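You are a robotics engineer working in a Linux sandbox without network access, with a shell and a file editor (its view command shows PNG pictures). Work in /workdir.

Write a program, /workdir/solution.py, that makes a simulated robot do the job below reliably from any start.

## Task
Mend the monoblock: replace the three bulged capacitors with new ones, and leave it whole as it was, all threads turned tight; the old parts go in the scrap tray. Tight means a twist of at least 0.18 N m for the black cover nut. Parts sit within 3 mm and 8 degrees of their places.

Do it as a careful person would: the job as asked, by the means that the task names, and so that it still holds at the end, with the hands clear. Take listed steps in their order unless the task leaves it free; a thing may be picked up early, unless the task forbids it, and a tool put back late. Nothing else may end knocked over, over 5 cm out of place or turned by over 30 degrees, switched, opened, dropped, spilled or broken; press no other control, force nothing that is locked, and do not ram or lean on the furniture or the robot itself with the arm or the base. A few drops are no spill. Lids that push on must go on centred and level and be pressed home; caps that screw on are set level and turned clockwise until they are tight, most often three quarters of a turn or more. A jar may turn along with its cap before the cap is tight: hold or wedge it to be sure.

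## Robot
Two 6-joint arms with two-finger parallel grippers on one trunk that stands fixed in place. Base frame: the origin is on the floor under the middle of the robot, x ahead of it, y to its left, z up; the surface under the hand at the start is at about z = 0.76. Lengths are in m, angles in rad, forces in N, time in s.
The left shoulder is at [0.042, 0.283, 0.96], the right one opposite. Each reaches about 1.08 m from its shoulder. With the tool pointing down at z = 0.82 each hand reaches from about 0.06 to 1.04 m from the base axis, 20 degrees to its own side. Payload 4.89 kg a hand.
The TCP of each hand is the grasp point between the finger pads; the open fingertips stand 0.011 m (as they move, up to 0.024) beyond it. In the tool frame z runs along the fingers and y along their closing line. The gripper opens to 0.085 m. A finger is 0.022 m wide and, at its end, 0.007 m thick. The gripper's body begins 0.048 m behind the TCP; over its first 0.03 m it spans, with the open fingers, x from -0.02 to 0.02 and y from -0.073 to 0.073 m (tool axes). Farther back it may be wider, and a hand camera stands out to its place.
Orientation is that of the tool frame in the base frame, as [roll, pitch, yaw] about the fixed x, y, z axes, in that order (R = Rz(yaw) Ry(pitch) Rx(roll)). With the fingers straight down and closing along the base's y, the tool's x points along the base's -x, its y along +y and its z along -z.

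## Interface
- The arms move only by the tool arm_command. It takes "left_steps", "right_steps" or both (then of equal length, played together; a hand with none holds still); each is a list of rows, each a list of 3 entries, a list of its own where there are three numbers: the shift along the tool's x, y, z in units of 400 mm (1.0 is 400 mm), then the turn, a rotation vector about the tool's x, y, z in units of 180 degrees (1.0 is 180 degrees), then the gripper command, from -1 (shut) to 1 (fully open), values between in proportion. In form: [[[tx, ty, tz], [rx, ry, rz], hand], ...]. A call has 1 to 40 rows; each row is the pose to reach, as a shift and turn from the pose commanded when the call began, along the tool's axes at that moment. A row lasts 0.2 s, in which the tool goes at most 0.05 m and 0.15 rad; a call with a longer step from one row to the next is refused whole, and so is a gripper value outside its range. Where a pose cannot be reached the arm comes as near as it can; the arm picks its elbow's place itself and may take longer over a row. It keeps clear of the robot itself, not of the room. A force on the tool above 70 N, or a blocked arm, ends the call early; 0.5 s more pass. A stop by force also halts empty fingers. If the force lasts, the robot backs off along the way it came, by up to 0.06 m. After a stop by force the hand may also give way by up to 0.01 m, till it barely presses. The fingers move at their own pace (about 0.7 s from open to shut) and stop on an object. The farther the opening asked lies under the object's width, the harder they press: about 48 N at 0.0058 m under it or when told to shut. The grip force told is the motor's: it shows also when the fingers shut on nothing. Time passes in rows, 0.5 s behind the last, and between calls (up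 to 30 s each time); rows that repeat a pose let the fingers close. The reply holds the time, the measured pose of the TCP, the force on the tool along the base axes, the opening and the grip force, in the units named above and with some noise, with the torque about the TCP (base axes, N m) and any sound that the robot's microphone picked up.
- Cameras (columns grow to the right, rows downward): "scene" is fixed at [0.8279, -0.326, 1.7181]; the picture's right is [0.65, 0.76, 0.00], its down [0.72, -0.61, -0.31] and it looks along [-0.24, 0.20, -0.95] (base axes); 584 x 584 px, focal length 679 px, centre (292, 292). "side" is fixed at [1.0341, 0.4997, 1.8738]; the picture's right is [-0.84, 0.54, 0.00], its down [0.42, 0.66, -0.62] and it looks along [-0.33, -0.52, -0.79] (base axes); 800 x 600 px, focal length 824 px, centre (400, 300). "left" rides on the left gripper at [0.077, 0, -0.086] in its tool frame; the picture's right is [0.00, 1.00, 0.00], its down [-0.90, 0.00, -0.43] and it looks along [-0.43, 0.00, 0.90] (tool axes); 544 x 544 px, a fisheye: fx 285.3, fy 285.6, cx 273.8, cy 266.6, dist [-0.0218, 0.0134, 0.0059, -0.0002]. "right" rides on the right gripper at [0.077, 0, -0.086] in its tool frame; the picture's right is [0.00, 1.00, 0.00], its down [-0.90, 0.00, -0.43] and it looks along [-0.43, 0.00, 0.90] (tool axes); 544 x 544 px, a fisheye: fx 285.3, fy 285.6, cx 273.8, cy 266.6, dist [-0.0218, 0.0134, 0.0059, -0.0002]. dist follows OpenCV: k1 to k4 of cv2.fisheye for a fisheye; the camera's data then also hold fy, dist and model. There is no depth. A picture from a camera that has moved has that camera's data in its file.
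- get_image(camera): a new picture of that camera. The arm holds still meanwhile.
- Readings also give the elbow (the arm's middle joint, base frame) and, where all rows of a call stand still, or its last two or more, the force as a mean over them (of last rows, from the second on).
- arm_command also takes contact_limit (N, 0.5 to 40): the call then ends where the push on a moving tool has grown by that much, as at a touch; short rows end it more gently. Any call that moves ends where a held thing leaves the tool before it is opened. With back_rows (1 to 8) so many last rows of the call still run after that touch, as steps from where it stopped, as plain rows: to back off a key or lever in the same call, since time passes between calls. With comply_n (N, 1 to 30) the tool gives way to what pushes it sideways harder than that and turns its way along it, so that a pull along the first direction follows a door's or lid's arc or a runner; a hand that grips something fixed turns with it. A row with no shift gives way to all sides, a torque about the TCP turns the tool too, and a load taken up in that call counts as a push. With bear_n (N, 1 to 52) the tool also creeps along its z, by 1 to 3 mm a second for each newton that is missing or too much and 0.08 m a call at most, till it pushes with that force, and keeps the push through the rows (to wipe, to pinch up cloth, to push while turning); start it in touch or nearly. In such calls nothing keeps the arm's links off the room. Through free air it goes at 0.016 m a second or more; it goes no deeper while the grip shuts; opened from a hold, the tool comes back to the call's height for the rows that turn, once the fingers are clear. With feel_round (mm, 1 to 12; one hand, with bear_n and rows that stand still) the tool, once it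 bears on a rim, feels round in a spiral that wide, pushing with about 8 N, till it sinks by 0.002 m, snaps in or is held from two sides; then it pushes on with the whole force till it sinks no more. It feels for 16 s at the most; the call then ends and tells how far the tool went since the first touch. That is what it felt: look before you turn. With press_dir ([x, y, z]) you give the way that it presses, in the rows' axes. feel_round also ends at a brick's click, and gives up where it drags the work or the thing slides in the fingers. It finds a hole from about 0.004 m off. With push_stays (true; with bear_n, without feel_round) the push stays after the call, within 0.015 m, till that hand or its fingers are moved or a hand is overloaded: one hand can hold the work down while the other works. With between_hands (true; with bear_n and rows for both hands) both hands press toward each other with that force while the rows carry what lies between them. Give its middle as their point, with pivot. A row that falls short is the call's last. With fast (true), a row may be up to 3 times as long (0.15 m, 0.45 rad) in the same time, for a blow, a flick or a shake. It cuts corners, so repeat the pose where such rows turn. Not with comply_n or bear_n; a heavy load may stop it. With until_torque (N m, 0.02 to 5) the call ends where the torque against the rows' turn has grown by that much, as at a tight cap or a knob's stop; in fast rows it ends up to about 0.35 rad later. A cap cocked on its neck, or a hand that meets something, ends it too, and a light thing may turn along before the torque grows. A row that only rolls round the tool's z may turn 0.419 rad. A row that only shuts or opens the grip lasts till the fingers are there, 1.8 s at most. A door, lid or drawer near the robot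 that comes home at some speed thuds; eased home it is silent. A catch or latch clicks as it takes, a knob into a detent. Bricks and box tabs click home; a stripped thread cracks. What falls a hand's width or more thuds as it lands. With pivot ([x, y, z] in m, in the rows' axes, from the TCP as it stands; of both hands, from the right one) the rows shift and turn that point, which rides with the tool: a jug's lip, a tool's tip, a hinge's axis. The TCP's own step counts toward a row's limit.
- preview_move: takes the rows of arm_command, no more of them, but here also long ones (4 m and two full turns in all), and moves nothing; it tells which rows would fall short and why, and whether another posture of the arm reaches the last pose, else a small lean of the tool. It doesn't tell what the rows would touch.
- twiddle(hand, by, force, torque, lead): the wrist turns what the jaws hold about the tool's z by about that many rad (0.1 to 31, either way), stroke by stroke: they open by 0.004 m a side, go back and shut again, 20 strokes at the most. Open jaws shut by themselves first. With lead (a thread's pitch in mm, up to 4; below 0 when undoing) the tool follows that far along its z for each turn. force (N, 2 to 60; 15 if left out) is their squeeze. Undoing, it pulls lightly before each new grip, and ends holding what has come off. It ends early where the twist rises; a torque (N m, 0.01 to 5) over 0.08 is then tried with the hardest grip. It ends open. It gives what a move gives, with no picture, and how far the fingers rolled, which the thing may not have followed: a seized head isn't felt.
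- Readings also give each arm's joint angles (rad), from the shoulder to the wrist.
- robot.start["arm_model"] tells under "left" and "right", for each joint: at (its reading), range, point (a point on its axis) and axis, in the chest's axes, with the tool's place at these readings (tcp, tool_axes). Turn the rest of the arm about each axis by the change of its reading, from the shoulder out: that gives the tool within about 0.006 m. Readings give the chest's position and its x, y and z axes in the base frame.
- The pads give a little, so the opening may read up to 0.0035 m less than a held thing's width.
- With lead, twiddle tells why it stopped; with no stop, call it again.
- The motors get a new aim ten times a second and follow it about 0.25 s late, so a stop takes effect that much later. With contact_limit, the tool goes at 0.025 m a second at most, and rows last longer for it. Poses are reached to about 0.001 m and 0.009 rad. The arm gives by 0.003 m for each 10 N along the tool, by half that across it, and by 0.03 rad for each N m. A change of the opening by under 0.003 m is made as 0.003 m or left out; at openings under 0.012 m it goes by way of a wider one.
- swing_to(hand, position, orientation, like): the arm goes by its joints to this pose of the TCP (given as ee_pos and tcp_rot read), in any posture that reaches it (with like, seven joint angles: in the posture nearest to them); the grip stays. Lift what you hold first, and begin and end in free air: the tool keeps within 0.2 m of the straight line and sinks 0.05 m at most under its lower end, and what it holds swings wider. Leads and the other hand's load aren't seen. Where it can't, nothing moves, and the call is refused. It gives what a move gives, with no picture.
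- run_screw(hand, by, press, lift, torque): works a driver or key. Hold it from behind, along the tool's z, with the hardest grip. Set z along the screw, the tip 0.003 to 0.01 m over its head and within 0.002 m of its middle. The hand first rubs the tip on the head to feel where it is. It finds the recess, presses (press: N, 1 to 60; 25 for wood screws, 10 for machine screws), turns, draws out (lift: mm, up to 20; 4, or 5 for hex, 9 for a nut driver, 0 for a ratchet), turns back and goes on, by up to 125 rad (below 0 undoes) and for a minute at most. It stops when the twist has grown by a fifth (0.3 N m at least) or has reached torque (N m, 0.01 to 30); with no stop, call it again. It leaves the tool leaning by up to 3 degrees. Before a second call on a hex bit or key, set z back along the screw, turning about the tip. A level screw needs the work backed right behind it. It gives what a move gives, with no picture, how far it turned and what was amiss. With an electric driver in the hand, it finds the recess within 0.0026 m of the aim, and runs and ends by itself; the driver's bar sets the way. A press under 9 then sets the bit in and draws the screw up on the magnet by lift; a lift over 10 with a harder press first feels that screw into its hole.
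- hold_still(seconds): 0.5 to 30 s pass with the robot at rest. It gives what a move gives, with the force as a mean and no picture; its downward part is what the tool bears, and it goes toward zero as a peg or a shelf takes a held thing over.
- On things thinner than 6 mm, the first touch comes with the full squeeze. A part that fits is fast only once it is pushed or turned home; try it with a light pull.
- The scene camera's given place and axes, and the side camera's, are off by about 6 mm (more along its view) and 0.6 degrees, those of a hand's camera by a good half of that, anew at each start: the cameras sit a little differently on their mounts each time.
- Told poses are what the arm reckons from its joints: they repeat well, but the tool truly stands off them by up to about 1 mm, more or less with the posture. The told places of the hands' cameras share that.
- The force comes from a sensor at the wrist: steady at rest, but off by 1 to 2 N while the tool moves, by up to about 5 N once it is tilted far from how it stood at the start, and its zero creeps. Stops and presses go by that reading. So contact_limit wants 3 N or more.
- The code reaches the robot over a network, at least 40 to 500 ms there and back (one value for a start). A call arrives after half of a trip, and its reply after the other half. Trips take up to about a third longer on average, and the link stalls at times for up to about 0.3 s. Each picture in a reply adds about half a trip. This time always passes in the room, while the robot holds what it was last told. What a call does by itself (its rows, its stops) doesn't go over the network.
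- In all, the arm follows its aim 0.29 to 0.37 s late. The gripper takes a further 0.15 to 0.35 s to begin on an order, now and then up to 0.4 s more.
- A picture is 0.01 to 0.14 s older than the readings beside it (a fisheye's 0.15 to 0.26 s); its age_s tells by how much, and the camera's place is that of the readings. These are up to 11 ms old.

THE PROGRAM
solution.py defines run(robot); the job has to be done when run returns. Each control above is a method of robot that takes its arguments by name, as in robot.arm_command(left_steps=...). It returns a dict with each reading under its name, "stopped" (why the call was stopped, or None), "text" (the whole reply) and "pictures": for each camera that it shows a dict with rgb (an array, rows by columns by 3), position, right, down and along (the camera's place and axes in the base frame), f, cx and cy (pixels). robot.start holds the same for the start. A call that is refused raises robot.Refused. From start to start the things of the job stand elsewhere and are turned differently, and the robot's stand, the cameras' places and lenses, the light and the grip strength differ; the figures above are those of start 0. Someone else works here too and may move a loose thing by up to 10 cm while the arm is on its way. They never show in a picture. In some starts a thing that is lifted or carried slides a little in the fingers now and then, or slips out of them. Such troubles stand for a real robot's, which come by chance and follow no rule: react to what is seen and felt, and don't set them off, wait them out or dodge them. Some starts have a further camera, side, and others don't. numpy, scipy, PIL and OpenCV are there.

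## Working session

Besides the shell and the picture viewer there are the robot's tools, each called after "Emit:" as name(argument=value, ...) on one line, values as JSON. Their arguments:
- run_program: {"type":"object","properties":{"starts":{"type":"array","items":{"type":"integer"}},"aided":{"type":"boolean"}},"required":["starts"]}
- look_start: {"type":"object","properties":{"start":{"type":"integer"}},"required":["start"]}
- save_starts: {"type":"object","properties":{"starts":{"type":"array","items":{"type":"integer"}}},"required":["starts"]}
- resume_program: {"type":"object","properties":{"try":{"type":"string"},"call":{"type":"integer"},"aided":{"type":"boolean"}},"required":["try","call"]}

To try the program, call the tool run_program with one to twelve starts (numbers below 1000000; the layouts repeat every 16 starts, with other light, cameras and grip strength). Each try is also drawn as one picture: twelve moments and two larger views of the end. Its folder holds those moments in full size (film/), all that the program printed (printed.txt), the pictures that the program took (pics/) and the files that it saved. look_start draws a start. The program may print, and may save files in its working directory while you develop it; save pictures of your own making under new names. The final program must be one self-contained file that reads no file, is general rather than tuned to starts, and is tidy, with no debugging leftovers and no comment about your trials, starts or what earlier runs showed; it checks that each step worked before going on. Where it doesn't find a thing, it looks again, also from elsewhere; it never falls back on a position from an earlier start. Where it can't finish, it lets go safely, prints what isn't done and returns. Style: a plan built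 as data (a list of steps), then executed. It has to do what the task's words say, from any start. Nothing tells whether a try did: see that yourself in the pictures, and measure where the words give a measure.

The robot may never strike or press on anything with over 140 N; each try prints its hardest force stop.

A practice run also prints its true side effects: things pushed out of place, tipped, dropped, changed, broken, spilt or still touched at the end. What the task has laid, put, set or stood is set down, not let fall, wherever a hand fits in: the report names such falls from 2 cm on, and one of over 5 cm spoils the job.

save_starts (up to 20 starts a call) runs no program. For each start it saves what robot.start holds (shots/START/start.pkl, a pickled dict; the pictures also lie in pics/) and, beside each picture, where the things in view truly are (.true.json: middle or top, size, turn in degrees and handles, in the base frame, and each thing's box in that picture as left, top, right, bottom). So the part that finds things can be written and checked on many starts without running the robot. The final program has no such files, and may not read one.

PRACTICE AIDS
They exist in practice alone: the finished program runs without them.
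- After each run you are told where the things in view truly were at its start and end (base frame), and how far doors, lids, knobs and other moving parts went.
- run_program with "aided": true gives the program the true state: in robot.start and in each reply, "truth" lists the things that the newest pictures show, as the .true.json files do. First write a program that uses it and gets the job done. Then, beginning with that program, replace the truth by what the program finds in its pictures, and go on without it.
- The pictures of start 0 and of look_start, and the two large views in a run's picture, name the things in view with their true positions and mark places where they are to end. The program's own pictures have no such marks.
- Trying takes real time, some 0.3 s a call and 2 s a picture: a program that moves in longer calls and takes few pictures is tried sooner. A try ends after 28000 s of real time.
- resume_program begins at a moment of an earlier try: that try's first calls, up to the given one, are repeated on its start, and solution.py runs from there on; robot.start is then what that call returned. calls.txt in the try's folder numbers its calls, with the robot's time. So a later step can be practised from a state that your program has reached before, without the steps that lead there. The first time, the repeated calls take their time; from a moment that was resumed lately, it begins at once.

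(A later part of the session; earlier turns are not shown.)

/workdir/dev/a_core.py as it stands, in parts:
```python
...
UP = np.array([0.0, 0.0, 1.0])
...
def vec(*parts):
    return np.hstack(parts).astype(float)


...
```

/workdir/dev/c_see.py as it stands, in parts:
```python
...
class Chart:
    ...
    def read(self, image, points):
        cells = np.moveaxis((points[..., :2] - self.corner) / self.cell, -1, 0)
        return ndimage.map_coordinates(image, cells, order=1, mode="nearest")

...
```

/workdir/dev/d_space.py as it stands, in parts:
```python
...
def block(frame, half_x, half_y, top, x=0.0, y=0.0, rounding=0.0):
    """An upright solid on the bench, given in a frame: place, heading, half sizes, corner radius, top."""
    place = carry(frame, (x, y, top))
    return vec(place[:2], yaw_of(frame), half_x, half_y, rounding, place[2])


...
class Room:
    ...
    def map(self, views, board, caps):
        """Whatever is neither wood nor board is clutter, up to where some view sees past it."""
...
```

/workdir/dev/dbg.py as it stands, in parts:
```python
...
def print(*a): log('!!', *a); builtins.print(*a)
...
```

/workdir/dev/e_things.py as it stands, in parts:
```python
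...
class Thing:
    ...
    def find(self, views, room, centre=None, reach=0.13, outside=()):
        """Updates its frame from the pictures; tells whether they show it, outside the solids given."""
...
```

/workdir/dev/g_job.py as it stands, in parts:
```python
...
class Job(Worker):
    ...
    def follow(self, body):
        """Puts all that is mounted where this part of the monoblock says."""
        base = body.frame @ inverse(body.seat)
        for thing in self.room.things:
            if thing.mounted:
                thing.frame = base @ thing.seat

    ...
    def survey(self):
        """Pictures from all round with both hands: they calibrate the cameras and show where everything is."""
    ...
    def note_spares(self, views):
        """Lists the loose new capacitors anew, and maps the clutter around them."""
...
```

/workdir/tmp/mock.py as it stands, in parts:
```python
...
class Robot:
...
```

```bash
cd /workdir/dev && sed -n 291,560p g_job.py
```

```text
            nut.mounted = False
            raise Trouble("a cover nut is not on its stud")
        nut.frame = frame
        grasp = inverse(frame) @ self.nut_pose(hand, nut, frame, tilt, -sense * half)
        self.hover(hand, nut, grasp, nut.width + 0.011)
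        self.take_hold(hand, nut, grasp)
        return hand, half

    def unscrew(self, nut):
        if nut.mounted:
            hand, half = self.grip_nut(nut, 1)
            for _ in range(int(80 / (2 * half))):
                if self.wind(hand, nut, 2 * half):
                    raise Trouble("a cover nut does not turn")
                if self.backed_off(nut) > 0.0025 and not hand.holds_fast():
                    self.lift(hand, nut, 0.012)
                    return self.put_aside(hand)
                self.regrip(hand, nut, -2 * half)
            raise Trouble("a cover nut does not come off")
        self.clear_away(nut)

    def start_thread(self, nut):
        """Sets a nut level on its stud and turns it till the thread has taken. Keeps hold of it."""
        if nut.fallen:
            self.clear_away(nut)
        hand, tilt, half = self.nut_work(nut)
        self.find_monoblock(hand, carry(nut.seat, UP * nut.clear_height), 0.045)
        self.fetch([hand], nut, *nut.top_grasps([tilt]))
        for attempt in range(5):
            top = self.chassis.frame @ nut.seat @ pose(UP * nut.clear_height)
            yaw = yaw_of(self.nut_pose(hand, nut, top, tilt, half) @ hand.hold)
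            top = flat_pose(*top[:3, 3] + vec(self.dice.normal(0, 0.0004 * attempt, 2), 0), yaw)
            if self.sight(self.cover, self.bring(hand, top, 0.025)) is None:
                self.find_monoblock(hand, carry(nut.seat, UP * nut.clear_height), 0.06)
                continue
            if abs(self.lower(hand, top)) < 0.004:
                self.wind(hand, nut, -2 * half)
                if hand.holds_fast():
                    hand.held, nut.mounted, nut.frame = None, True, flat_pose(*(hand.now @ hand.hold)[:3, 3])
                    self.regrip(hand, nut, 2 * half)
                    return hand, half
            hand.shift(UP * 0.015)
        raise Trouble("a cover nut does not take its thread")

    def tighten(self, hand, nut, free):
        """Turns on little by little, reading the twist at rest, till it is good or the fingers slip at one that will do."""
        twists = [0.0]
        for _ in range(26):
            self.wind(hand, nut, -0.06 if twists[-1] < 0.7 * TIGHT else -0.035, rest=2)
            twists.append(hand.twist - free)
            if np.mean(twists[-2:]) > TIGHT:
                return True
        return np.convolve(twists[:-6], np.ones(3) / 3).max() > 0.2

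    def screw_on(self, nut):
        hand, half = self.grip_nut(nut, -1) if nut.mounted else self.start_thread(nut)
        start = yaw_of(hand.aim)

        def back():
            return self.regrip(hand, nut, (start - yaw_of(hand.aim) + 0.2) % (2 * np.pi) - 0.2)

        for _ in range(int(70 / (2 * half))):
            if self.wind(hand, nut, -2 * half, until_torque=0.12) and self.tighten(hand, nut, back()):
                hand.grip(nut.width + 0.011)
                hand.slide(backed(hand.aim, 0.025), 0.014)
                if self.backed_off(nut) > 0.003:
                    raise Trouble("a cover nut binds above the cover")
                return
            back()
        raise Trouble("a cover nut does not get tight")

    # ---- bulged capacitors

    def pull(self, hand, cap):
        """Pulls a capacitor out of its socket while the other hand holds the chassis down."""
        holder = self.other(hand)
        self.find_monoblock(hand, carry(cap.seat, -UP * Cap.HALF), 0.06)
        rests, levers = self.chassis.rests(cap.seat[1, 3])
        leeway = np.min([self.room.leeway(holder, pose(UP * z) @ rests, 0.0) for z in (0.006, 0.012)], 0)
        merits = np.minimum(levers, 1.0) + 60 * np.minimum(leeway, 0.0055) - 0.4 * rests[:, 2, 2]
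        rests, merits = pose(UP * 0.012) @ rests[leeway > 0.003], merits[leeway > 0.003]
        holding = [np.vstack([arm_balls(holder, t, 0.0) for t in (shifted(rest, -UP * 0.012), rest, backed(rest, HOVER))]) for rest in rests]
        grasps, costs = cap.top_grasps()
        tools, opening = cap.frame @ grasps, Cap.width + 0.012
        costs += 0.4 * tools[:, 1, 0] * np.sign(holder.chain.base[1]) - 2 * tools[:, 1, 2] * np.sign(holder.chain.base[1])
        costs += 0.2 * self.dice.random(len(costs)) + 10 * (self.room.leeway(hand, tools, opening, [cap], 0.025) < 0.003)
        pairs = []
        for k in np.argsort(costs)[:min(16, (costs < 5).sum())]:
            pulling = np.vstack([arm_balls(hand, shifted(tools[k], UP * z), Cap.width) for z in (0, 0.022)])
            gaps = np.array([ball_gap(balls, pulling) for balls in holding])
            pairs += [(30 * min(gap, 0.018) + merit, grasps[k], rest) for gap, merit, rest in zip(gaps, merits, rests) if gap > 0.005]
        if not pairs:
            raise Trouble("the two hands find no room at a bulged capacitor")
        _, grasp, rest = max(pairs, key=lambda pair: pair[0])
        self.hover(hand, cap, grasp, opening)
        self.take_hold(hand, cap, grasp)
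        holder.opening = 0.0
        self.go(holder, backed(rest, HOVER), alone=False)
        try:
            holder.slide(rest, 0.014)
            holder.press(32)
            self.lift(hand, cap, 0.022, limit=40, step=0.002)
        finally:
            holder.play([rest] + straight(rest, backed(rest, HOVER), 0.014))

    def discard(self, hand, contents):
        """Sets the held capacitor down in the tray, away from its contents, so that it topples across the tray."""
        spots = grid(np.linspace(-0.048, 0.048, 13), (0, -0.012, 0.012), [0.004])
        ways = [hand.held.resting(yaw, hand.hold) for yaw in (QUARTER, -QUARTER, 0, np.pi)]
        room = np.minimum(cdist(spots, contents).min(1, initial=1), 0.04)
        costs = (np.abs(spots[:, 1]) / 2 - room - np.abs(spots[:, 0]) / 10)[:, None] + (0, 0, 0.02, 0.02)
        if not self.set_down(hand, self.tray.frame @ spread(ways, spots), costs.ravel(), base=self.tray):
            raise Trouble("there is no free place in the scrap tray")

    def scrap(self, cap):
        hand = self.fitter
        for _ in range(3):
            contents = self.tray.contents(self.locate(hand, self.tray, rise=0.07))
            grown, self.tray.filled = len(contents) - self.tray.filled, len(contents)
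            if not cap.mounted:
                if grown > 35:
                    cap.frame = None
                    return
                self.locate(hand, cap, outside=self.tray.solids())
                cap.mounted = np.linalg.norm(cap.middle() - (self.chassis.frame @ cap.seat)[:3, 3]) < 0.004
            if cap.mounted:
                self.pull(hand, cap)
            elif way := self.choose([hand], cap, *cap.grasps()) or self.choose([hand], cap, *cap.top_grasps()):
                self.pick(cap, *way)
            else:
                break
            self.discard(hand, contents)
        raise Trouble("a bulged capacitor is not in the scrap tray")

    # ---- new capacitors

    def examine(self):
        """Looks closely at the next new capacitor. Returns it, and whether it stands with its stripe showing."""
        if not self.loose or min(cap.tries for cap in self.loose) > 6:
            self.hunt()
        if not self.loose:
            raise Trouble("no new capacitor is to be seen")
        cap = min(self.loose, key=lambda cap: (cap.tries > 3) + (not cap.standing) / 2 + apart(cap.frame, self.foams[0].frame))
        cap.tries += 4
        views = self.locate(self.fitter if self.fitter.reaches(cap.middle()) else self.nearest(cap.middle()), cap)
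        cap.tries -= 3
        cap.read_ends(views, self.room)
        if outline_distance(self.board.solids()[0], cap.middle()) > -0.02:
            self.room.map(self.views + views, self.board, self.loose)
        marked = cap.read_stripe(views, cap.frame) if cap.standing else None
        cap.frame = cap.frame if marked is None else marked
        return cap, marked is not None

    def stand(self, hand):
        """Stands the held capacitor with its pins in a foam strip's slot; tells whether that could be done."""
        view = self.check_hold(hand)
        view.usable[:] = 1
        if (marked := hand.held.read_stripe([view], view.tool @ hand.hold)) is not None:
            hand.hold = inverse(view.tool) @ marked
        elif hand.hold[2, 2] < 0.9:
            return False
        for foam in self.foams:
            frames = foam.berths()
            if self.set_down(hand, frames, self.crowding(frames, np.zeros((1, 3)), 0.12), base=foam, clear=Cap.PINS):
                return True
        return False

    def lay_out(self, hand):
        """Lays the held capacitor on the board where the fitter can take it at a slant."""
        rim, slant = heading(np.arange(8) * np.pi / 4) * 0.03, cap_grasp(0.0, 0.91, 1, 0, 0)
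        spots = self.room.free_spots(rim, "blue", [0.0], 0.004)
        costs = self.crowding(spots, rim, 0.03) + np.linalg.norm(spots[:, :3, 3] - self.foams[0].middle(), axis=1)
        frames = spread([hand.held.resting(yaw, hand.hold) for yaw in np.arange(12) * np.pi / 6], spots[:, :3, 3])

        def handy(frame):
            return self.room.leeway(self.fitter, axial_frame(frame[:3, 3], frame[:3, 2]) @ slant, 0.04)[0] > 0.005

        if not self.set_down(hand, frames, np.repeat(costs, 12) + 0.02 * self.dice.random(len(frames)), handy):
            raise Trouble("there is no free place for a new capacitor")

    def move_on(self, cap):
        """Brings a new capacitor a step nearer to standing in the foam."""
        hands = [self.fitter, self.other(self.fitter)]

        def stands(hand, grasp):
            frames = np.concatenate([foam.berths() for foam in self.foams])
            return any(True for _ in self.berths(hand, inverse(grasp), Cap.width + 0.016, frames, np.zeros(len(frames))))

        if cap.misses < 2 and (way := self.choose(hands, cap, *cap.slanted_grasps(), stands, 0.0015)):
            self.pick(cap, *way)
            if not self.stand(way[0]):
                self.lay_out(way[0])
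        elif way := self.choose(hands, cap, *cap.grasps()) or self.choose(hands, cap, *cap.grasps(), least=-0.003):
            self.pick(cap, *way)
            self.lay_out(way[0])
        else:
            cap.tries += 3
            raise Trouble("a new capacitor lies where the hands cannot take it")

    def plug_in(self, hand, cap):
        """Feels the held capacitor's pins into their socket and pushes it home."""
        for force in (30, 30, 38, 45):
            seat = self.bring_to_seat(hand, 0.024)
            if self.lower(hand, seat, Cap.PINS) < Cap.PINS + 0.003:
                hand.feel_round(force, 3)
                if hand.heard("snap") or hand.load_above(seat) < 0.002 and hand.holds_fast():
                    self.release(hand, seat)
                    cap.mounted = True
                    return
            hand.shift(UP * 0.015)
        raise Trouble("a new capacitor does not go into its socket")

    def fit_new(self, y):
        hand, top = self.fitter, (ROW, y, CIRCUIT + 2 * Cap.HALF)
        for _ in range(8):
            if cap := next((cap for cap in self.spares if cap.mounted and cap.seat[1, 3] == y), None):
                if self.sits_home(cap, self.find_monoblock(hand, top, 0.06)):
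                    return
                raise Trouble("a new capacitor does not sit home")
            cap, marked = self.examine()
            if marked:
                cap.seat = self.chassis.socket(self.find_monoblock(hand, top, 0.06), y)
                seat = self.chassis.frame @ cap.seat
                if way := self.choose([hand], cap, *cap.top_grasps(), lambda hand, grasp: self.room.leeway(
                        hand, seat @ grasp, Cap.width + 0.012, [cap])[0] > 0.002):
                    self.pick(cap, *way)
                    self.plug_in(hand, cap)
                    continue
            self.move_on(cap)
        raise Trouble("no new capacitor could be brought to its socket")

    # ---- after trouble

    def let_go(self):
        """Brings both hands into free air, empty."""
        for hand in self.hands:
            if not hand.held and self.room.clearance([hand.now], hand.balls())[0] < 0.02:
                hand.relax()
                hand.grip(min(hand.width + 0.008, 0.085))
                hand.slide(hand.chain.within_reach(backed(hand.aim, 0.03)), 0.005, contact_limit=15)
        for hand in self.hands:
            if hand.held in self.bulged:
                self.discard(hand, self.tray.contents(self.locate(hand, self.tray, rise=0.07)))
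            elif hand.held in self.spares:
                if not self.stand(hand):
                    self.lay_out(hand)
            elif hand.held:
                self.put_aside(hand)

    def set_down_anywhere(self):
        for hand in self.hands:
            if hand.held:
                hand.feel(-UP * 0.25)
                self.release(hand, hand.now @ hand.hold)

    def withdraw(self):
        for hand in self.hands:
            self.park(hand)
```

```bash
cd /workdir && cat tmp/env.py && ls runs | tail -30 && ls runs/013_* -d && df -h . && free -m
```

```text
import pickle,glob,sys,time,json,os
for f in os.environ.get('PARTS','a_core b_hand c_see d_space e_things f_skills g_job h_run').split():
    if os.path.exists(f'/workdir/dev/{f}.py'): exec(compile(open(f'/workdir/dev/{f}.py').read(),f'dev/{f}.py','exec'))
np.set_printoptions(precision=4,suppress=True,linewidth=170)
def ld(run,n,mount=None):
    r=pickle.load(open(f'/workdir/runs/{run}/v{n:04d}.pkl','rb')); cam=list(r['pictures'])[0]; p=r['pictures'][cam]
    if 'jpg' in r: p['rgb']=cv2.imdecode(r['jpg'],1)
    v=View(p,r.get('mount',{}).get(cam,np.eye(4)) if mount is None else mount); v.read=r['read']; v.truth=r.get('truth'); v.cam=cam; v.frames=r.get('frames'); v.hold=r.get('hold',{}).get(cam)
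    if 'jpg' in r and cam in('left','right'): v.tool=tool(v,cam); v.hide(v.tool,tool_balls(v.read[cam+'_grip_width']))
    return v
def nums(run): return [int(f[-8:-4]) for f in sorted(glob.glob(f'/workdir/runs/{run}/v*.pkl'))]
def tool(v,s): return pose(v.read[s+'_ee_pos'],Rotation.from_euler('xyz',v.read[s+'_tcp_rot']).as_matrix())
def tile(ims,cols):
    h=max(i.shape[0] for i in ims); w=max(i.shape[1] for i in ims)
    ims=[cv2.copyMakeBorder(i,0,h-i.shape[0],0,w-i.shape[1],0) for i in ims]
    while len(ims)%cols: ims.append(np.zeros_like(ims[0]))
    return np.vstack([np.hstack(ims[i:i+cols]) for i in range(0,len(ims),cols)])
def save(ims,cols,name='tmp/a.jpg'): cv2.imwrite('/workdir/'+name,np.clip(tile(ims,cols),0,255).astype(np.uint8)[:,:,::-1])
def survey(s):
    M=pickle.load(open('/workdir/tmp/mounts.pkl','rb')); run=f'013_start{s}'
    vs=[ld(run,n) for n in nums(run)]
    for v in vs: v.frame=v.told@M[s,v.cam]; v.hide(tool(v,v.cam),tool_balls(0.085))
    T={}
    for v in vs:
        for t in v.truth: T[t['name'],tuple(t.get('centre',t.get('top')))]=t
    return vs,list(T.values())
ALL=(1,2,4,7,8,9,10,11,12,13,14,15)
def draw(v,parts,frame,half=60,scale=4,at=None):
    c=v.pixels(frame[:3,3] if at is None else at); im=cv2.resize(cv2.getRectSubPix(v.rgb,(2*half,2*half),tuple(c.astype(float))),None,fx=scale,fy=scale,interpolation=cv2.INTER_CUBIC)
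    for p in parts:
        for u in v.pixels(carry(frame,p.contour(carry(inverse(frame),v.eye))[0])):
            q=((u-c+half)*scale-0.5); cv2.circle(im,(int(round(q[0])),int(round(q[1]))),1,(255,255,0),-1)
    return im
def state(run,k):
    import io
    class U(pickle.Unpickler):
        def persistent_load(self,i): return LINK if i=='link' else globals()[i]
    n,job=U(open(f'/workdir/runs/{run}/state{k:02d}.pkl','rb')).load()
    for v in job.views: v.rgb=cv2.imdecode(v.rgb,1).astype(np.float32)
    return job
class LINK: last={}
def mapim(room,views):
    ch=room.chart; pl=ch.plane(room.bench)
    st=np.array([np.where(v.sample(v.usable,pl)[...,None]>0,v.sample(v.rgb,pl),np.nan) for v in views]); im=np.nan_to_num(np.nanmedian(st,0)).astype(np.uint8)
    im=cv2.resize(im,None,fx=2.5,fy=2.5)
    for (z,d),c in zip([(z,d) for z,_,d in room.bare]+room.clutter,[(0,255,255),(0,255,0),(255,255,255),(255,0,0),(255,0,255),(0,0,255)]):
        cs=cv2.findContours((cv2.resize(d,None,fx=2.5,fy=2.5)>0).astype(np.uint8),cv2.RETR_LIST,cv2.CHAIN_APPROX_NONE)[0]; cv2.drawContours(im,cs,-1,c,1)
    return im[::-1,::-1]
021_start25
021_start27
021_start28
021_start7
022_start11
022_start12
022_start20
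022_start21
022_start24
022_start27
022_start7
022_start9
023_start20
023_start21
023_start24
023_start26
023_start27
023_start29
023_start30
023_start31
023_start34
023_start7
024_start21
024_start24
024_start27
024_start30
024_start31
024_start7
025_start31
026_start31
runs/013_start1
runs/013_start10
runs/013_start11
runs/013_start12
runs/013_start13
runs/013_start14
runs/013_start15
runs/013_start2
runs/013_start4
runs/013_start7
runs/013_start8
runs/013_start9
Filesystem      Size  Used Avail Use% Mounted on
/dev/vda        252G   12G   70G  14% /
               total        used        free      shared  buff/cache   available
Mem:            3984         355        3327          13         549        3629
Swap:              0           0           0
```

```bash
cd /workdir && cat dev/dbg.py && cat tmp/mock.py
```

```text
import pickle, time, traceback, builtins, io, copyreg
np.set_printoptions(precision=4, suppress=True, linewidth=200)
LOG = open('log.txt', 'w', buffering=1)
def log(*a, **k): builtins.print(*a, file=LOG, **k)
def print(*a): log('!!', *a); builtins.print(*a)
_call = Link.call
TRUTH = [[]]
COUNT = [0]
T0 = time.time()
def _logged(self, name, **a):
    r = _call(self, name, **a)
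    COUNT[0] += 1
    if COUNT[0] > 1450: raise RuntimeError('too long')
    if r.get('truth'): TRUTH[0] = r['truth']
    if name == 'get_image':
        d = dict(r); d['read'] = {k: v for k, v in self.last.items() if k not in ('pictures', 'truth', 'arm_model')}
        d['pictures'] = {c: dict(p, rgb=None) for c, p in r['pictures'].items()}
        d['jpg'] = cv2.imencode('.png', np.asarray(r['pictures'][a['camera']]['rgb']))[1]
        job = JOB[0]
        if job:
            d['mount'] = {h.side: h.mount for h in job.hands}
            d['frames'] = [(t.name, t.frame) for t in job.room.things]
            d['hold'] = {h.side: (h.held.name, h.hold) for h in job.hands if h.held}
        pickle.dump(d, open('v%04d.pkl' % COUNT[0], 'wb'))
        log('   [%d] pic %s' % (COUNT[0], a['camera']))
    else:
        s = a.get('hand') or ('left' if 'left_steps' in a else 'right')
        extra = [l[:170] for l in r['text'].split('\n') if not l.startswith(('stops so far', 'left_', 'right_', 't:', 'chest', 'right joints', 'left joints'))]
        opt = {k: v for k, v in a.items() if not k.endswith('steps') and k not in ('hand', 'press_dir')}
        log('   [%d] %.1f %s n%d' % (COUNT[0], r['t'], s[0].upper(), len(a.get(s + '_steps', []))), *['%.4f' % x for x in r[s + '_ee_pos']], 'y%.3f' % wrap(r[s + '_tcp_rot'][2] + np.pi), 'F', *r[s + '_force'], 'Tz', r[s + '_ft_torque'][2],
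            'w', r[s + '_grip_width'], r[s + '_grip_force'], opt or '', extra or '')
    return r
Link.call = _logged
JOB = [None]
def show(x):
    if isinstance(x, np.ndarray) and x.shape == (4, 4): return '<%.4f %.4f %.4f y%.1f z%s>' % (*x[:3, 3], np.degrees(yaw_of(x)), x[:3, 2].round(2))
    if isinstance(x, Thing): return x.name + (show(x.frame) if x.frame is not None else '')
    if isinstance(x, Hand): return x.side
    if isinstance(x, View): return 'view'
    if isinstance(x, (list, tuple)): return '(' + ' '.join(show(y) for y in x[:4]) + ')'
    if isinstance(x, (float, np.floating)): return '%.4f' % x
    if isinstance(x, np.ndarray): return str(x) if x.size < 5 else 'arr%d' % len(x)
    return 'fn' if callable(x) else str(x)
def traced(cls, *names):
    for n in names:
        if hasattr(cls, n):
            def make(f, n=n):
                def g(self, *a, **k):
                    t0 = time.process_time()
                    r = f(self, *a, **k)
                    log('  ', n, *[show(x) for x in a if not isinstance(x, (list, View))][:3], '->', show(r) if n != 'locate' else '', ('cpu %.1f' % (time.process_time() - t0)) if n == 'choose' else 'm%.2f' % LAST[0] if n == 'sight' else '')
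                    return r
                return g
            setattr(cls, n, make(getattr(cls, n)))
traced(Worker, 'locate', 'choose', 'lower', 'sight', 'set_down')
traced(Job, 'nut_work', 'examine', 'stand', 'tighten')
traced(Hand, 'holds_fast')
traced(Cap, 'read_stripe')
traced(Chassis, 'socket')
traced(Tray, 'contents')
_fit = fit
LAST = [0]
def fit(*a, **k):
    r = _fit(*a, **k); LAST[0] = r[1]; return r
_ch = Worker.check_hold
def _ch2(self, hand):
    old = hand.hold.copy(); r = _ch(self, hand)
    log('   hold', hand.held.name, 'match %.2f' % LAST[0], 'shift', ((hand.hold - old)[:3, 3] * 1000).round(2), 'turn', np.degrees(turn_between(old, hand.hold)).round(2)); return r
Worker.check_hold = _ch2
class _P(pickle.Pickler):
    def persistent_id(self, o):
        if isinstance(o, Link): return 'link'
        if isinstance(o, type) and globals().get(o.__name__) is o: return o.__name__
        if isinstance(o, Prism): return None
_carry_out = carry_out
STEP = [0]
def carry_out(job, name, *a):
    JOB[0] = job
    log('== step', STEP[0], name, 'call', COUNT[0], 'wall %d' % (time.time() - T0))
    for v in job.views: v.layers = {}
    views = job.views
    job.views = []
    for v in views:
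        w = View.__new__(View); w.__dict__ = dict(v.__dict__, rgb=cv2.imencode('.png', v.rgb.astype(np.uint8))[1]); job.views.append(w)
    with open('state%02d.pkl' % STEP[0], 'wb') as f: _P(f).dump((COUNT[0], job))
    job.views = views
    STEP[0] += 1
    if STEP[0] > STOP: return False
    try:
        if FLIPS and STEP[0] == 5: flip_test(job)
        return _carry_out(job, name, *a)
    except Exception:
        log(traceback.format_exc()); builtins.print(traceback.format_exc()[-600:]); return False
def restore(data, link):
    class U(pickle.Unpickler):
        def persistent_load(self, i): return link if i == 'link' else globals()[i]
    n, job = U(io.BytesIO(data)).load()
    for v in job.views: v.rgb = cv2.imdecode(v.rgb, 1).astype(np.float32)
    return n, job
RESUME, STOP = None, 99
DROP = 0; FLIPS = False
def flip_test(job):
    global DROP
    keep, DROP = DROP, 0
    for k, nut in enumerate(job.nuts):
        try:
            for quarter in range(k + 1):
                job.locate(job.nearest(nut.middle()), nut)
                g, c = nut.grasps()
                sel = (np.abs(c - 0.6) < 1e-6) if quarter == 0 else c == 3
                way = job.choose([job.nearest(nut.middle())], nut, g[sel], c[sel]); job.pick(nut, *way); hand = way[0]
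                frames = job.room.free_spots(nut.balls()[:, :3], 'black', np.arange(4) * QUARTER, 0.025)
                rest = on_its_side(0.012, 0, hand.hold) @ pose(-UP * Nut.HEAD) if quarter == 0 else pose(-UP * 0.0048) @ Nut.FLIP
                ok = job.set_down(hand, frames @ rest, np.linalg.norm(frames[:, :3, 3] - hand.now[:3, 3], axis=1))
                log('!! FLIPPED', k, quarter, ok, show(nut)); nut.fallen = True
        except Trouble as e: log('!! flip test', e); job.let_go()
        nut.drop(shifted(nut.frame, UP * 0.05))
        log('!! RIGHTED', _carry_out(job, 'right', job.clear_away, nut), show(nut))
    DROP = keep
_lift = Worker.lift
FUSE = [None]; DICE = [None]; DROPS = {}
def _lift2(self, hand, thing, *a, **k):
    if DICE[0] is None: DICE[0] = np.random.default_rng(int(abs(hand.link.robot.start['left_joint angles'][1]) * 1e4) + int(thing.frame[0, 3] * 1e5))
    FUSE[0] = int(DICE[0].integers(8, 24)) + max(0, 0 if thing.name != 'cover' else int(DICE[0].integers(0, 14))) if DICE[0].random() < DROP * 0.5 ** DROPS.get(thing.name, 0) else None
    return _lift(self, hand, thing, *a, **k)
Worker.lift = _lift2
_release = Worker.release
def _release2(self, *a):
    FUSE[0] = None
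    return _release(self, *a)
Worker.release = _release2
def _dropping(self, name, **a):
    key = 'left_steps' if 'left_steps' in a else 'right_steps'
    hand = JOB[0] and getattr(JOB[0], key[:-6])
    if name == 'arm_command' and FUSE[0] is not None and hand.held:
        rows = a[key]
        if FUSE[0] >= len(rows) or 'bear_n' in a or a.get('contact_limit') == 40: FUSE[0] = max(FUSE[0] - len(rows), 0)
        else:
            k, FUSE[0] = FUSE[0], None; DROPS[hand.held.name] = DROPS.get(hand.held.name, 0) + 1
            wide = (hand.held_width + 0.012) / 0.085 * 2 - 1
            rows = rows[:k] + [[r[0], r[1], wide] for r in rows[k:k + 3]]
            _logged(self, name, **{key: rows})
            r = _logged(self, name, **{key: [[[0, 0, 0], [0, 0, 0], -1]]})
            log('!! DROPPED', hand.held.name, show(hand.now @ hand.hold)); r['stopped'] = 'dropped'
            return r
    return _logged(self, name, **a)
Link.call = _dropping
def run(robot):
    if robot.start['t'] > 0:
        import glob
        best = []
        for f in [f for pattern in RESUME for f in glob.glob('/workdir/runs/' + pattern)]:
            n, job = restore(open(f, 'rb').read(), Link(robot))
            t = float([l for l in open(f[:-11] + 'calls.txt') if l.startswith('%d ' % n)][0].split()[1])
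            best.append((sum(np.linalg.norm(h.aim[:3, 3] - h.now[:3, 3]) for h in job.hands) + 0.001 * abs(t - robot.start['t']), f, n, job))
        off, f, COUNT[0], job = min(best, key=lambda b: b[0]); STEP[0] = int(f[-6:-4]); print('resumed', f[13:], '%.4f' % off)
    else: job = Job(robot)
    steps = plan(job)[STEP[0]:]
    while steps and carry_out(job, *steps[0]): steps.pop(0)
    print('LEFT', len(steps), 't', job.link.last['t'])
exec(open('/workdir/tmp/env.py').read())
import io, builtins, traceback
class Robot:
    class Refused(Exception): pass
    def __init__(self,s):
        self.start=pickle.load(open(f'/workdir/shots/{s}/start.pkl','rb')); self.r={k:v for k,v in self.start.items() if k not in('pictures','arm_model')}; self.calls=0
        self.chain={h:Chain(self.start,h) for h in('left','right')}; self.rows=0
    def arm_command(self,**a):
        h='left' if 'left_steps' in a else 'right'; r=self.r=dict(self.r); self.calls+=1
        t0=pose(r[h+'_ee_pos'],Rotation.from_euler('xyz',r[h+'_tcp_rot']).as_matrix()); prev=t0; r['text']=''; r['stopped']=None
        for sh,ro,g in a[h+'_steps']:
            t=t0@pose(np.array(sh)*0.4,spin(np.array(ro)*np.pi)); d=inverse(prev)@t; rv=Rotation.from_matrix(d[:3,:3]).as_rotvec(); self.rows+=1
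            if np.linalg.norm(d[:3,3])>0.0501 or np.linalg.norm(rv)>(0.419 if np.abs(rv[:2]).max()<0.01 else 0.1501): raise self.Refused('step')
            if self.chain[h].joints(t)[1]<0: r['text']='out of reach'; builtins.print('   OUT OF REACH',t[:3,3],traceback.extract_stack()[-6].name,traceback.extract_stack()[-5].name)
            elif abs(self.chain[h].joints(t)[0][5]-self.chain[h].joints(prev)[0][5])>1: builtins.print('   ROLL JUMP',traceback.extract_stack()[-5].name)
            prev=t
        r[h+'_ee_pos']=prev[:3,3].tolist(); r[h+'_tcp_rot']=Rotation.from_matrix(prev[:3,:3]).as_euler('xyz').tolist()
        w=(g+1)/2*0.085; r[h+'_grip_width']=max(w,self.stop.get(h,0))
        if w>self.stop.get(h,0): self.stop[h]=0
        r['t']+=0.2*len(a[h+'_steps'])+0.8
        return r
class Dummy:
    def __init__(self,tool): self.tool=tool; self.usable=np.ones(1)
    def hide_load(self,b): pass
def prepared(s):
    f=f'/workdir/tmp/prep{s}.pkl'
    if not os.path.exists(f):
        robot=Robot(s); job=Job(robot)
        if s in ALL:
            vs,T=survey(s); job.views=vs; room=job.room; room.bench=0.76
            C=[t for t in T if t['name']=='finned cover'][0]['centre']; middle=vec(C[:2],0.76)
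            for thing,height,reach in [(job.cover,0.042,0.15),(job.board,0,0.2)]+[(t,0,(0.25,0.5)) for t in [job.tray]+job.foams]: assert thing.find(vs,room,middle+UP*height,reach)
            job.follow(job.cover); job.note_spares(vs)
        else: job=state(f'017_start{s}',2); room=job.room; room.map(job.views,job.board,job.loose)
        pickle.dump(dict(bench=room.bench,frames=[t.frame for t in room.things if t not in job.spares],spares=[c.frame for c in job.spares],maps=(room.chart.__dict__,room.clutter,room.bare)),open(f,'wb'))
    d=pickle.load(open(f,'rb')); robot=Robot(s); robot.stop={}; job=Job(robot); room=job.room; room.bench=d['bench']
    for t,fr in zip(room.things,d['frames']): t.frame=fr
    for fr in d['spares']: job.spares.append(Cap('blue')); job.spares[-1].frame=fr
    room.things+=job.spares; room.chart=Chart.__new__(Chart); room.chart.__dict__=d['maps'][0]; room.clutter,room.bare=d['maps'][1:]
    return robot,job
def patch():
    Hand.look=lambda self: Dummy(self.now)
    Cap.refit=lambda self,views,frame,width=0: (frame,1.0); Bar.refit=lambda self,views,frame,*a: (frame,1.0)
    def locate(self,hand,thing,spot=None,rise=0.05,outside=()): return self.circle(hand,thing.middle() if spot is None else carry(thing.frame,spot),rise)
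    Worker.locate=locate; Worker.sight=lambda self,thing,view: thing.frame; Worker.check_hold=lambda self,hand: hand.look()
    def pinch(self,w): self.link.robot.stop[self.side]=w; self.grip(max(w-0.007,0)); return True
    Hand.pinch=pinch
    def lower(self,hand,frame,clear=0.0): hand.slide(frame@inverse(hand.hold)); return 0.0
    Worker.lower=lower
    Hand.press=lambda self,f: (self.shift(-UP*0.012), VERB and builtins.print("     press",self.aim[:3,3].round(3),self.aim[:3,2].round(2))); Hand.feel_round=lambda *a: None
    Hand.holds_fast=lambda self: self.held is not None
    g=globals(); g['fit']=lambda views,parts,frame,*a: (frame,1.0)
    Tray.contents=lambda self,views: np.tile(self.floor[:1],(self.filled+100,1))
    Chassis.socket=lambda self,views,y: shifted(Cap.upright(QUARTER),(ROW,y,CIRCUIT))
    Bar.find=lambda *a,**k: True
    Cap.read_ends=lambda *a: None; Room.map=lambda *a: None
    def stripe(self,views,frame):
        if not hasattr(self,'marked'): self.marked=1; return frame@flat_pose(0,0,0,RNG.uniform(-3.1,3.1))
        return frame
    Cap.read_stripe=stripe
    def hunt(self):
        for place in carry(self.board.frame, grid((0.15, -0.03), (0.24, 0.08, -0.08, -0.24), [0.03])): self.circle(self.nearest(place), place, 0.12)
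    Job.hunt=hunt
    w=Job.wind
    def wind(self,hand,nut,angle,*a,**k): return w(self,hand,nut,angle,*a,**k) or ('until_torque' in k)
    Job.wind=wind
    Job.tighten=lambda self,hand,nut,free: setattr(nut,'frame',self.chassis.frame@nut.seat) or True
    for n in('pick','set_down','pull'):
        def mk(f,n=n):
            def h(self,*a,**k):
                r=f(self,*a,**k)
                if VERB and n=='set_down': builtins.print('     set',a[0].side,r,(a[0].aim@pose(UP*HOVER)@a[0].hold)[:3,3].round(3))
                if VERB and n=='pick': builtins.print('     pick',a[0].name,a[1].side,(a[1].aim@a[1].hold)[:3,3].round(3),'z',a[1].aim[:3,2].round(2),a[3])
                return r
            return h
        setattr(Job,n,mk(getattr(Job,n)))
RNG=np.random.default_rng(1); VERB=int(os.environ.get('V',0))
if __name__=='__main__':
    jobs=[(int(s),*prepared(int(s))) for s in sys.argv[1:]]; patch()
    for s,robot,job in jobs:
        t0=time.time(); print('=== start',s,len(job.spares))
        for k,(name,action,*things) in list(enumerate(plan(job)))[2:]:
            for _ in range(3):
                try: action(*things); break
                except Trouble as e:
                    print('  step',k,name,':',e,[f.name for f in traceback.extract_tb(e.__traceback__)[1:]]); attempt('let go',job.let_go)
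            else: break
        print('  done to',k,'calls',robot.calls,'t %.0f cpu %.0f'%(robot.r['t'],time.time()-t0))
```

```bash
cd /workdir && cat > tmp/t10.py <<'EOF'
exec(open('/workdir/tmp/mock.py').read().split("def prepared")[0])
import resource
for s in map(int,sys.argv[1:]):
    robot=Robot(s); job=Job(robot)
    vs,T=survey(s); job.views=vs; room=job.room; room.bench=0.76
    C=[t for t in T if t['name']=='finned cover'][0]['centre']; middle=vec(C[:2],0.76)
    t0=time.process_time()
    for thing,height,reach in [(job.cover,0.042,0.15),(job.board,0,0.2)]+[(t,0,(0.25,0.5)) for t in [job.tray]+job.foams]: assert thing.find(vs,room,middle+UP*height,reach)
    room.open_part = block(job.board.frame, 0.195, 0.59, 0, 0.06)
    t1=time.process_time()
    job.follow(job.cover); job.note_spares(vs)
    tr=[np.array(t['centre']) for t in T if 'new' in t['name']]
    print(s,len(job.spares),len(tr),[round(1000*min(np.linalg.norm(c.frame[:2,3]-p[:2]) for p in tr),1) for c in job.spares],'cpu %.1f %.1f'%(t1-t0,time.process_time()-t1),'MB',resource.getrusage(0).ru_maxrss//1024,flush=True)
EOF
(python3 tmp/t10.py 1 2 4 7 8 9 & python3 tmp/t10.py 10 11 12 13 14 15; wait)
```

```text
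1 3 3 [np.float64(3.1), np.float64(4.1), np.float64(3.2)] cpu 19.1 18.1 MB 316
10 3 3 [np.float64(3.1), np.float64(2.9), np.float64(3.3)] cpu 19.4 21.9 MB 316
2 3 3 [np.float64(3.6), np.float64(3.5), np.float64(3.2)] cpu 13.1 14.1 MB 343
11 3 3 [np.float64(3.2), np.float64(0.8), np.float64(3.1)] cpu 14.1 13.1 MB 343
4 3 3 [np.float64(4.3), np.float64(3.1), np.float64(3.2)] cpu 12.6 15.5 MB 348
12 3 3 [np.float64(3.8), np.float64(3.0), np.float64(3.5)] cpu 14.8 16.0 MB 349
7 3 3 [np.float64(3.8), np.float64(4.3), np.float64(3.2)] cpu 11.4 11.1 MB 349
13 3 3 [np.float64(3.2), np.float64(3.3), np.float64(0.6)] cpu 11.9 13.3 MB 349
8 3 3 [np.float64(3.1), np.float64(3.1), np.float64(3.4)] cpu 12.3 12.7 MB 349
14 3 3 [np.float64(3.0), np.float64(3.4), np.float64(3.7)] cpu 12.9 11.7 MB 349
9 3 3 [np.float64(3.3), np.float64(3.6), np.float64(3.1)] cpu 12.3 10.5 MB 352
15 3 3 [np.float64(3.9), np.float64(3.7), np.float64(2.9)] cpu 11.4 12.8 MB 349
```

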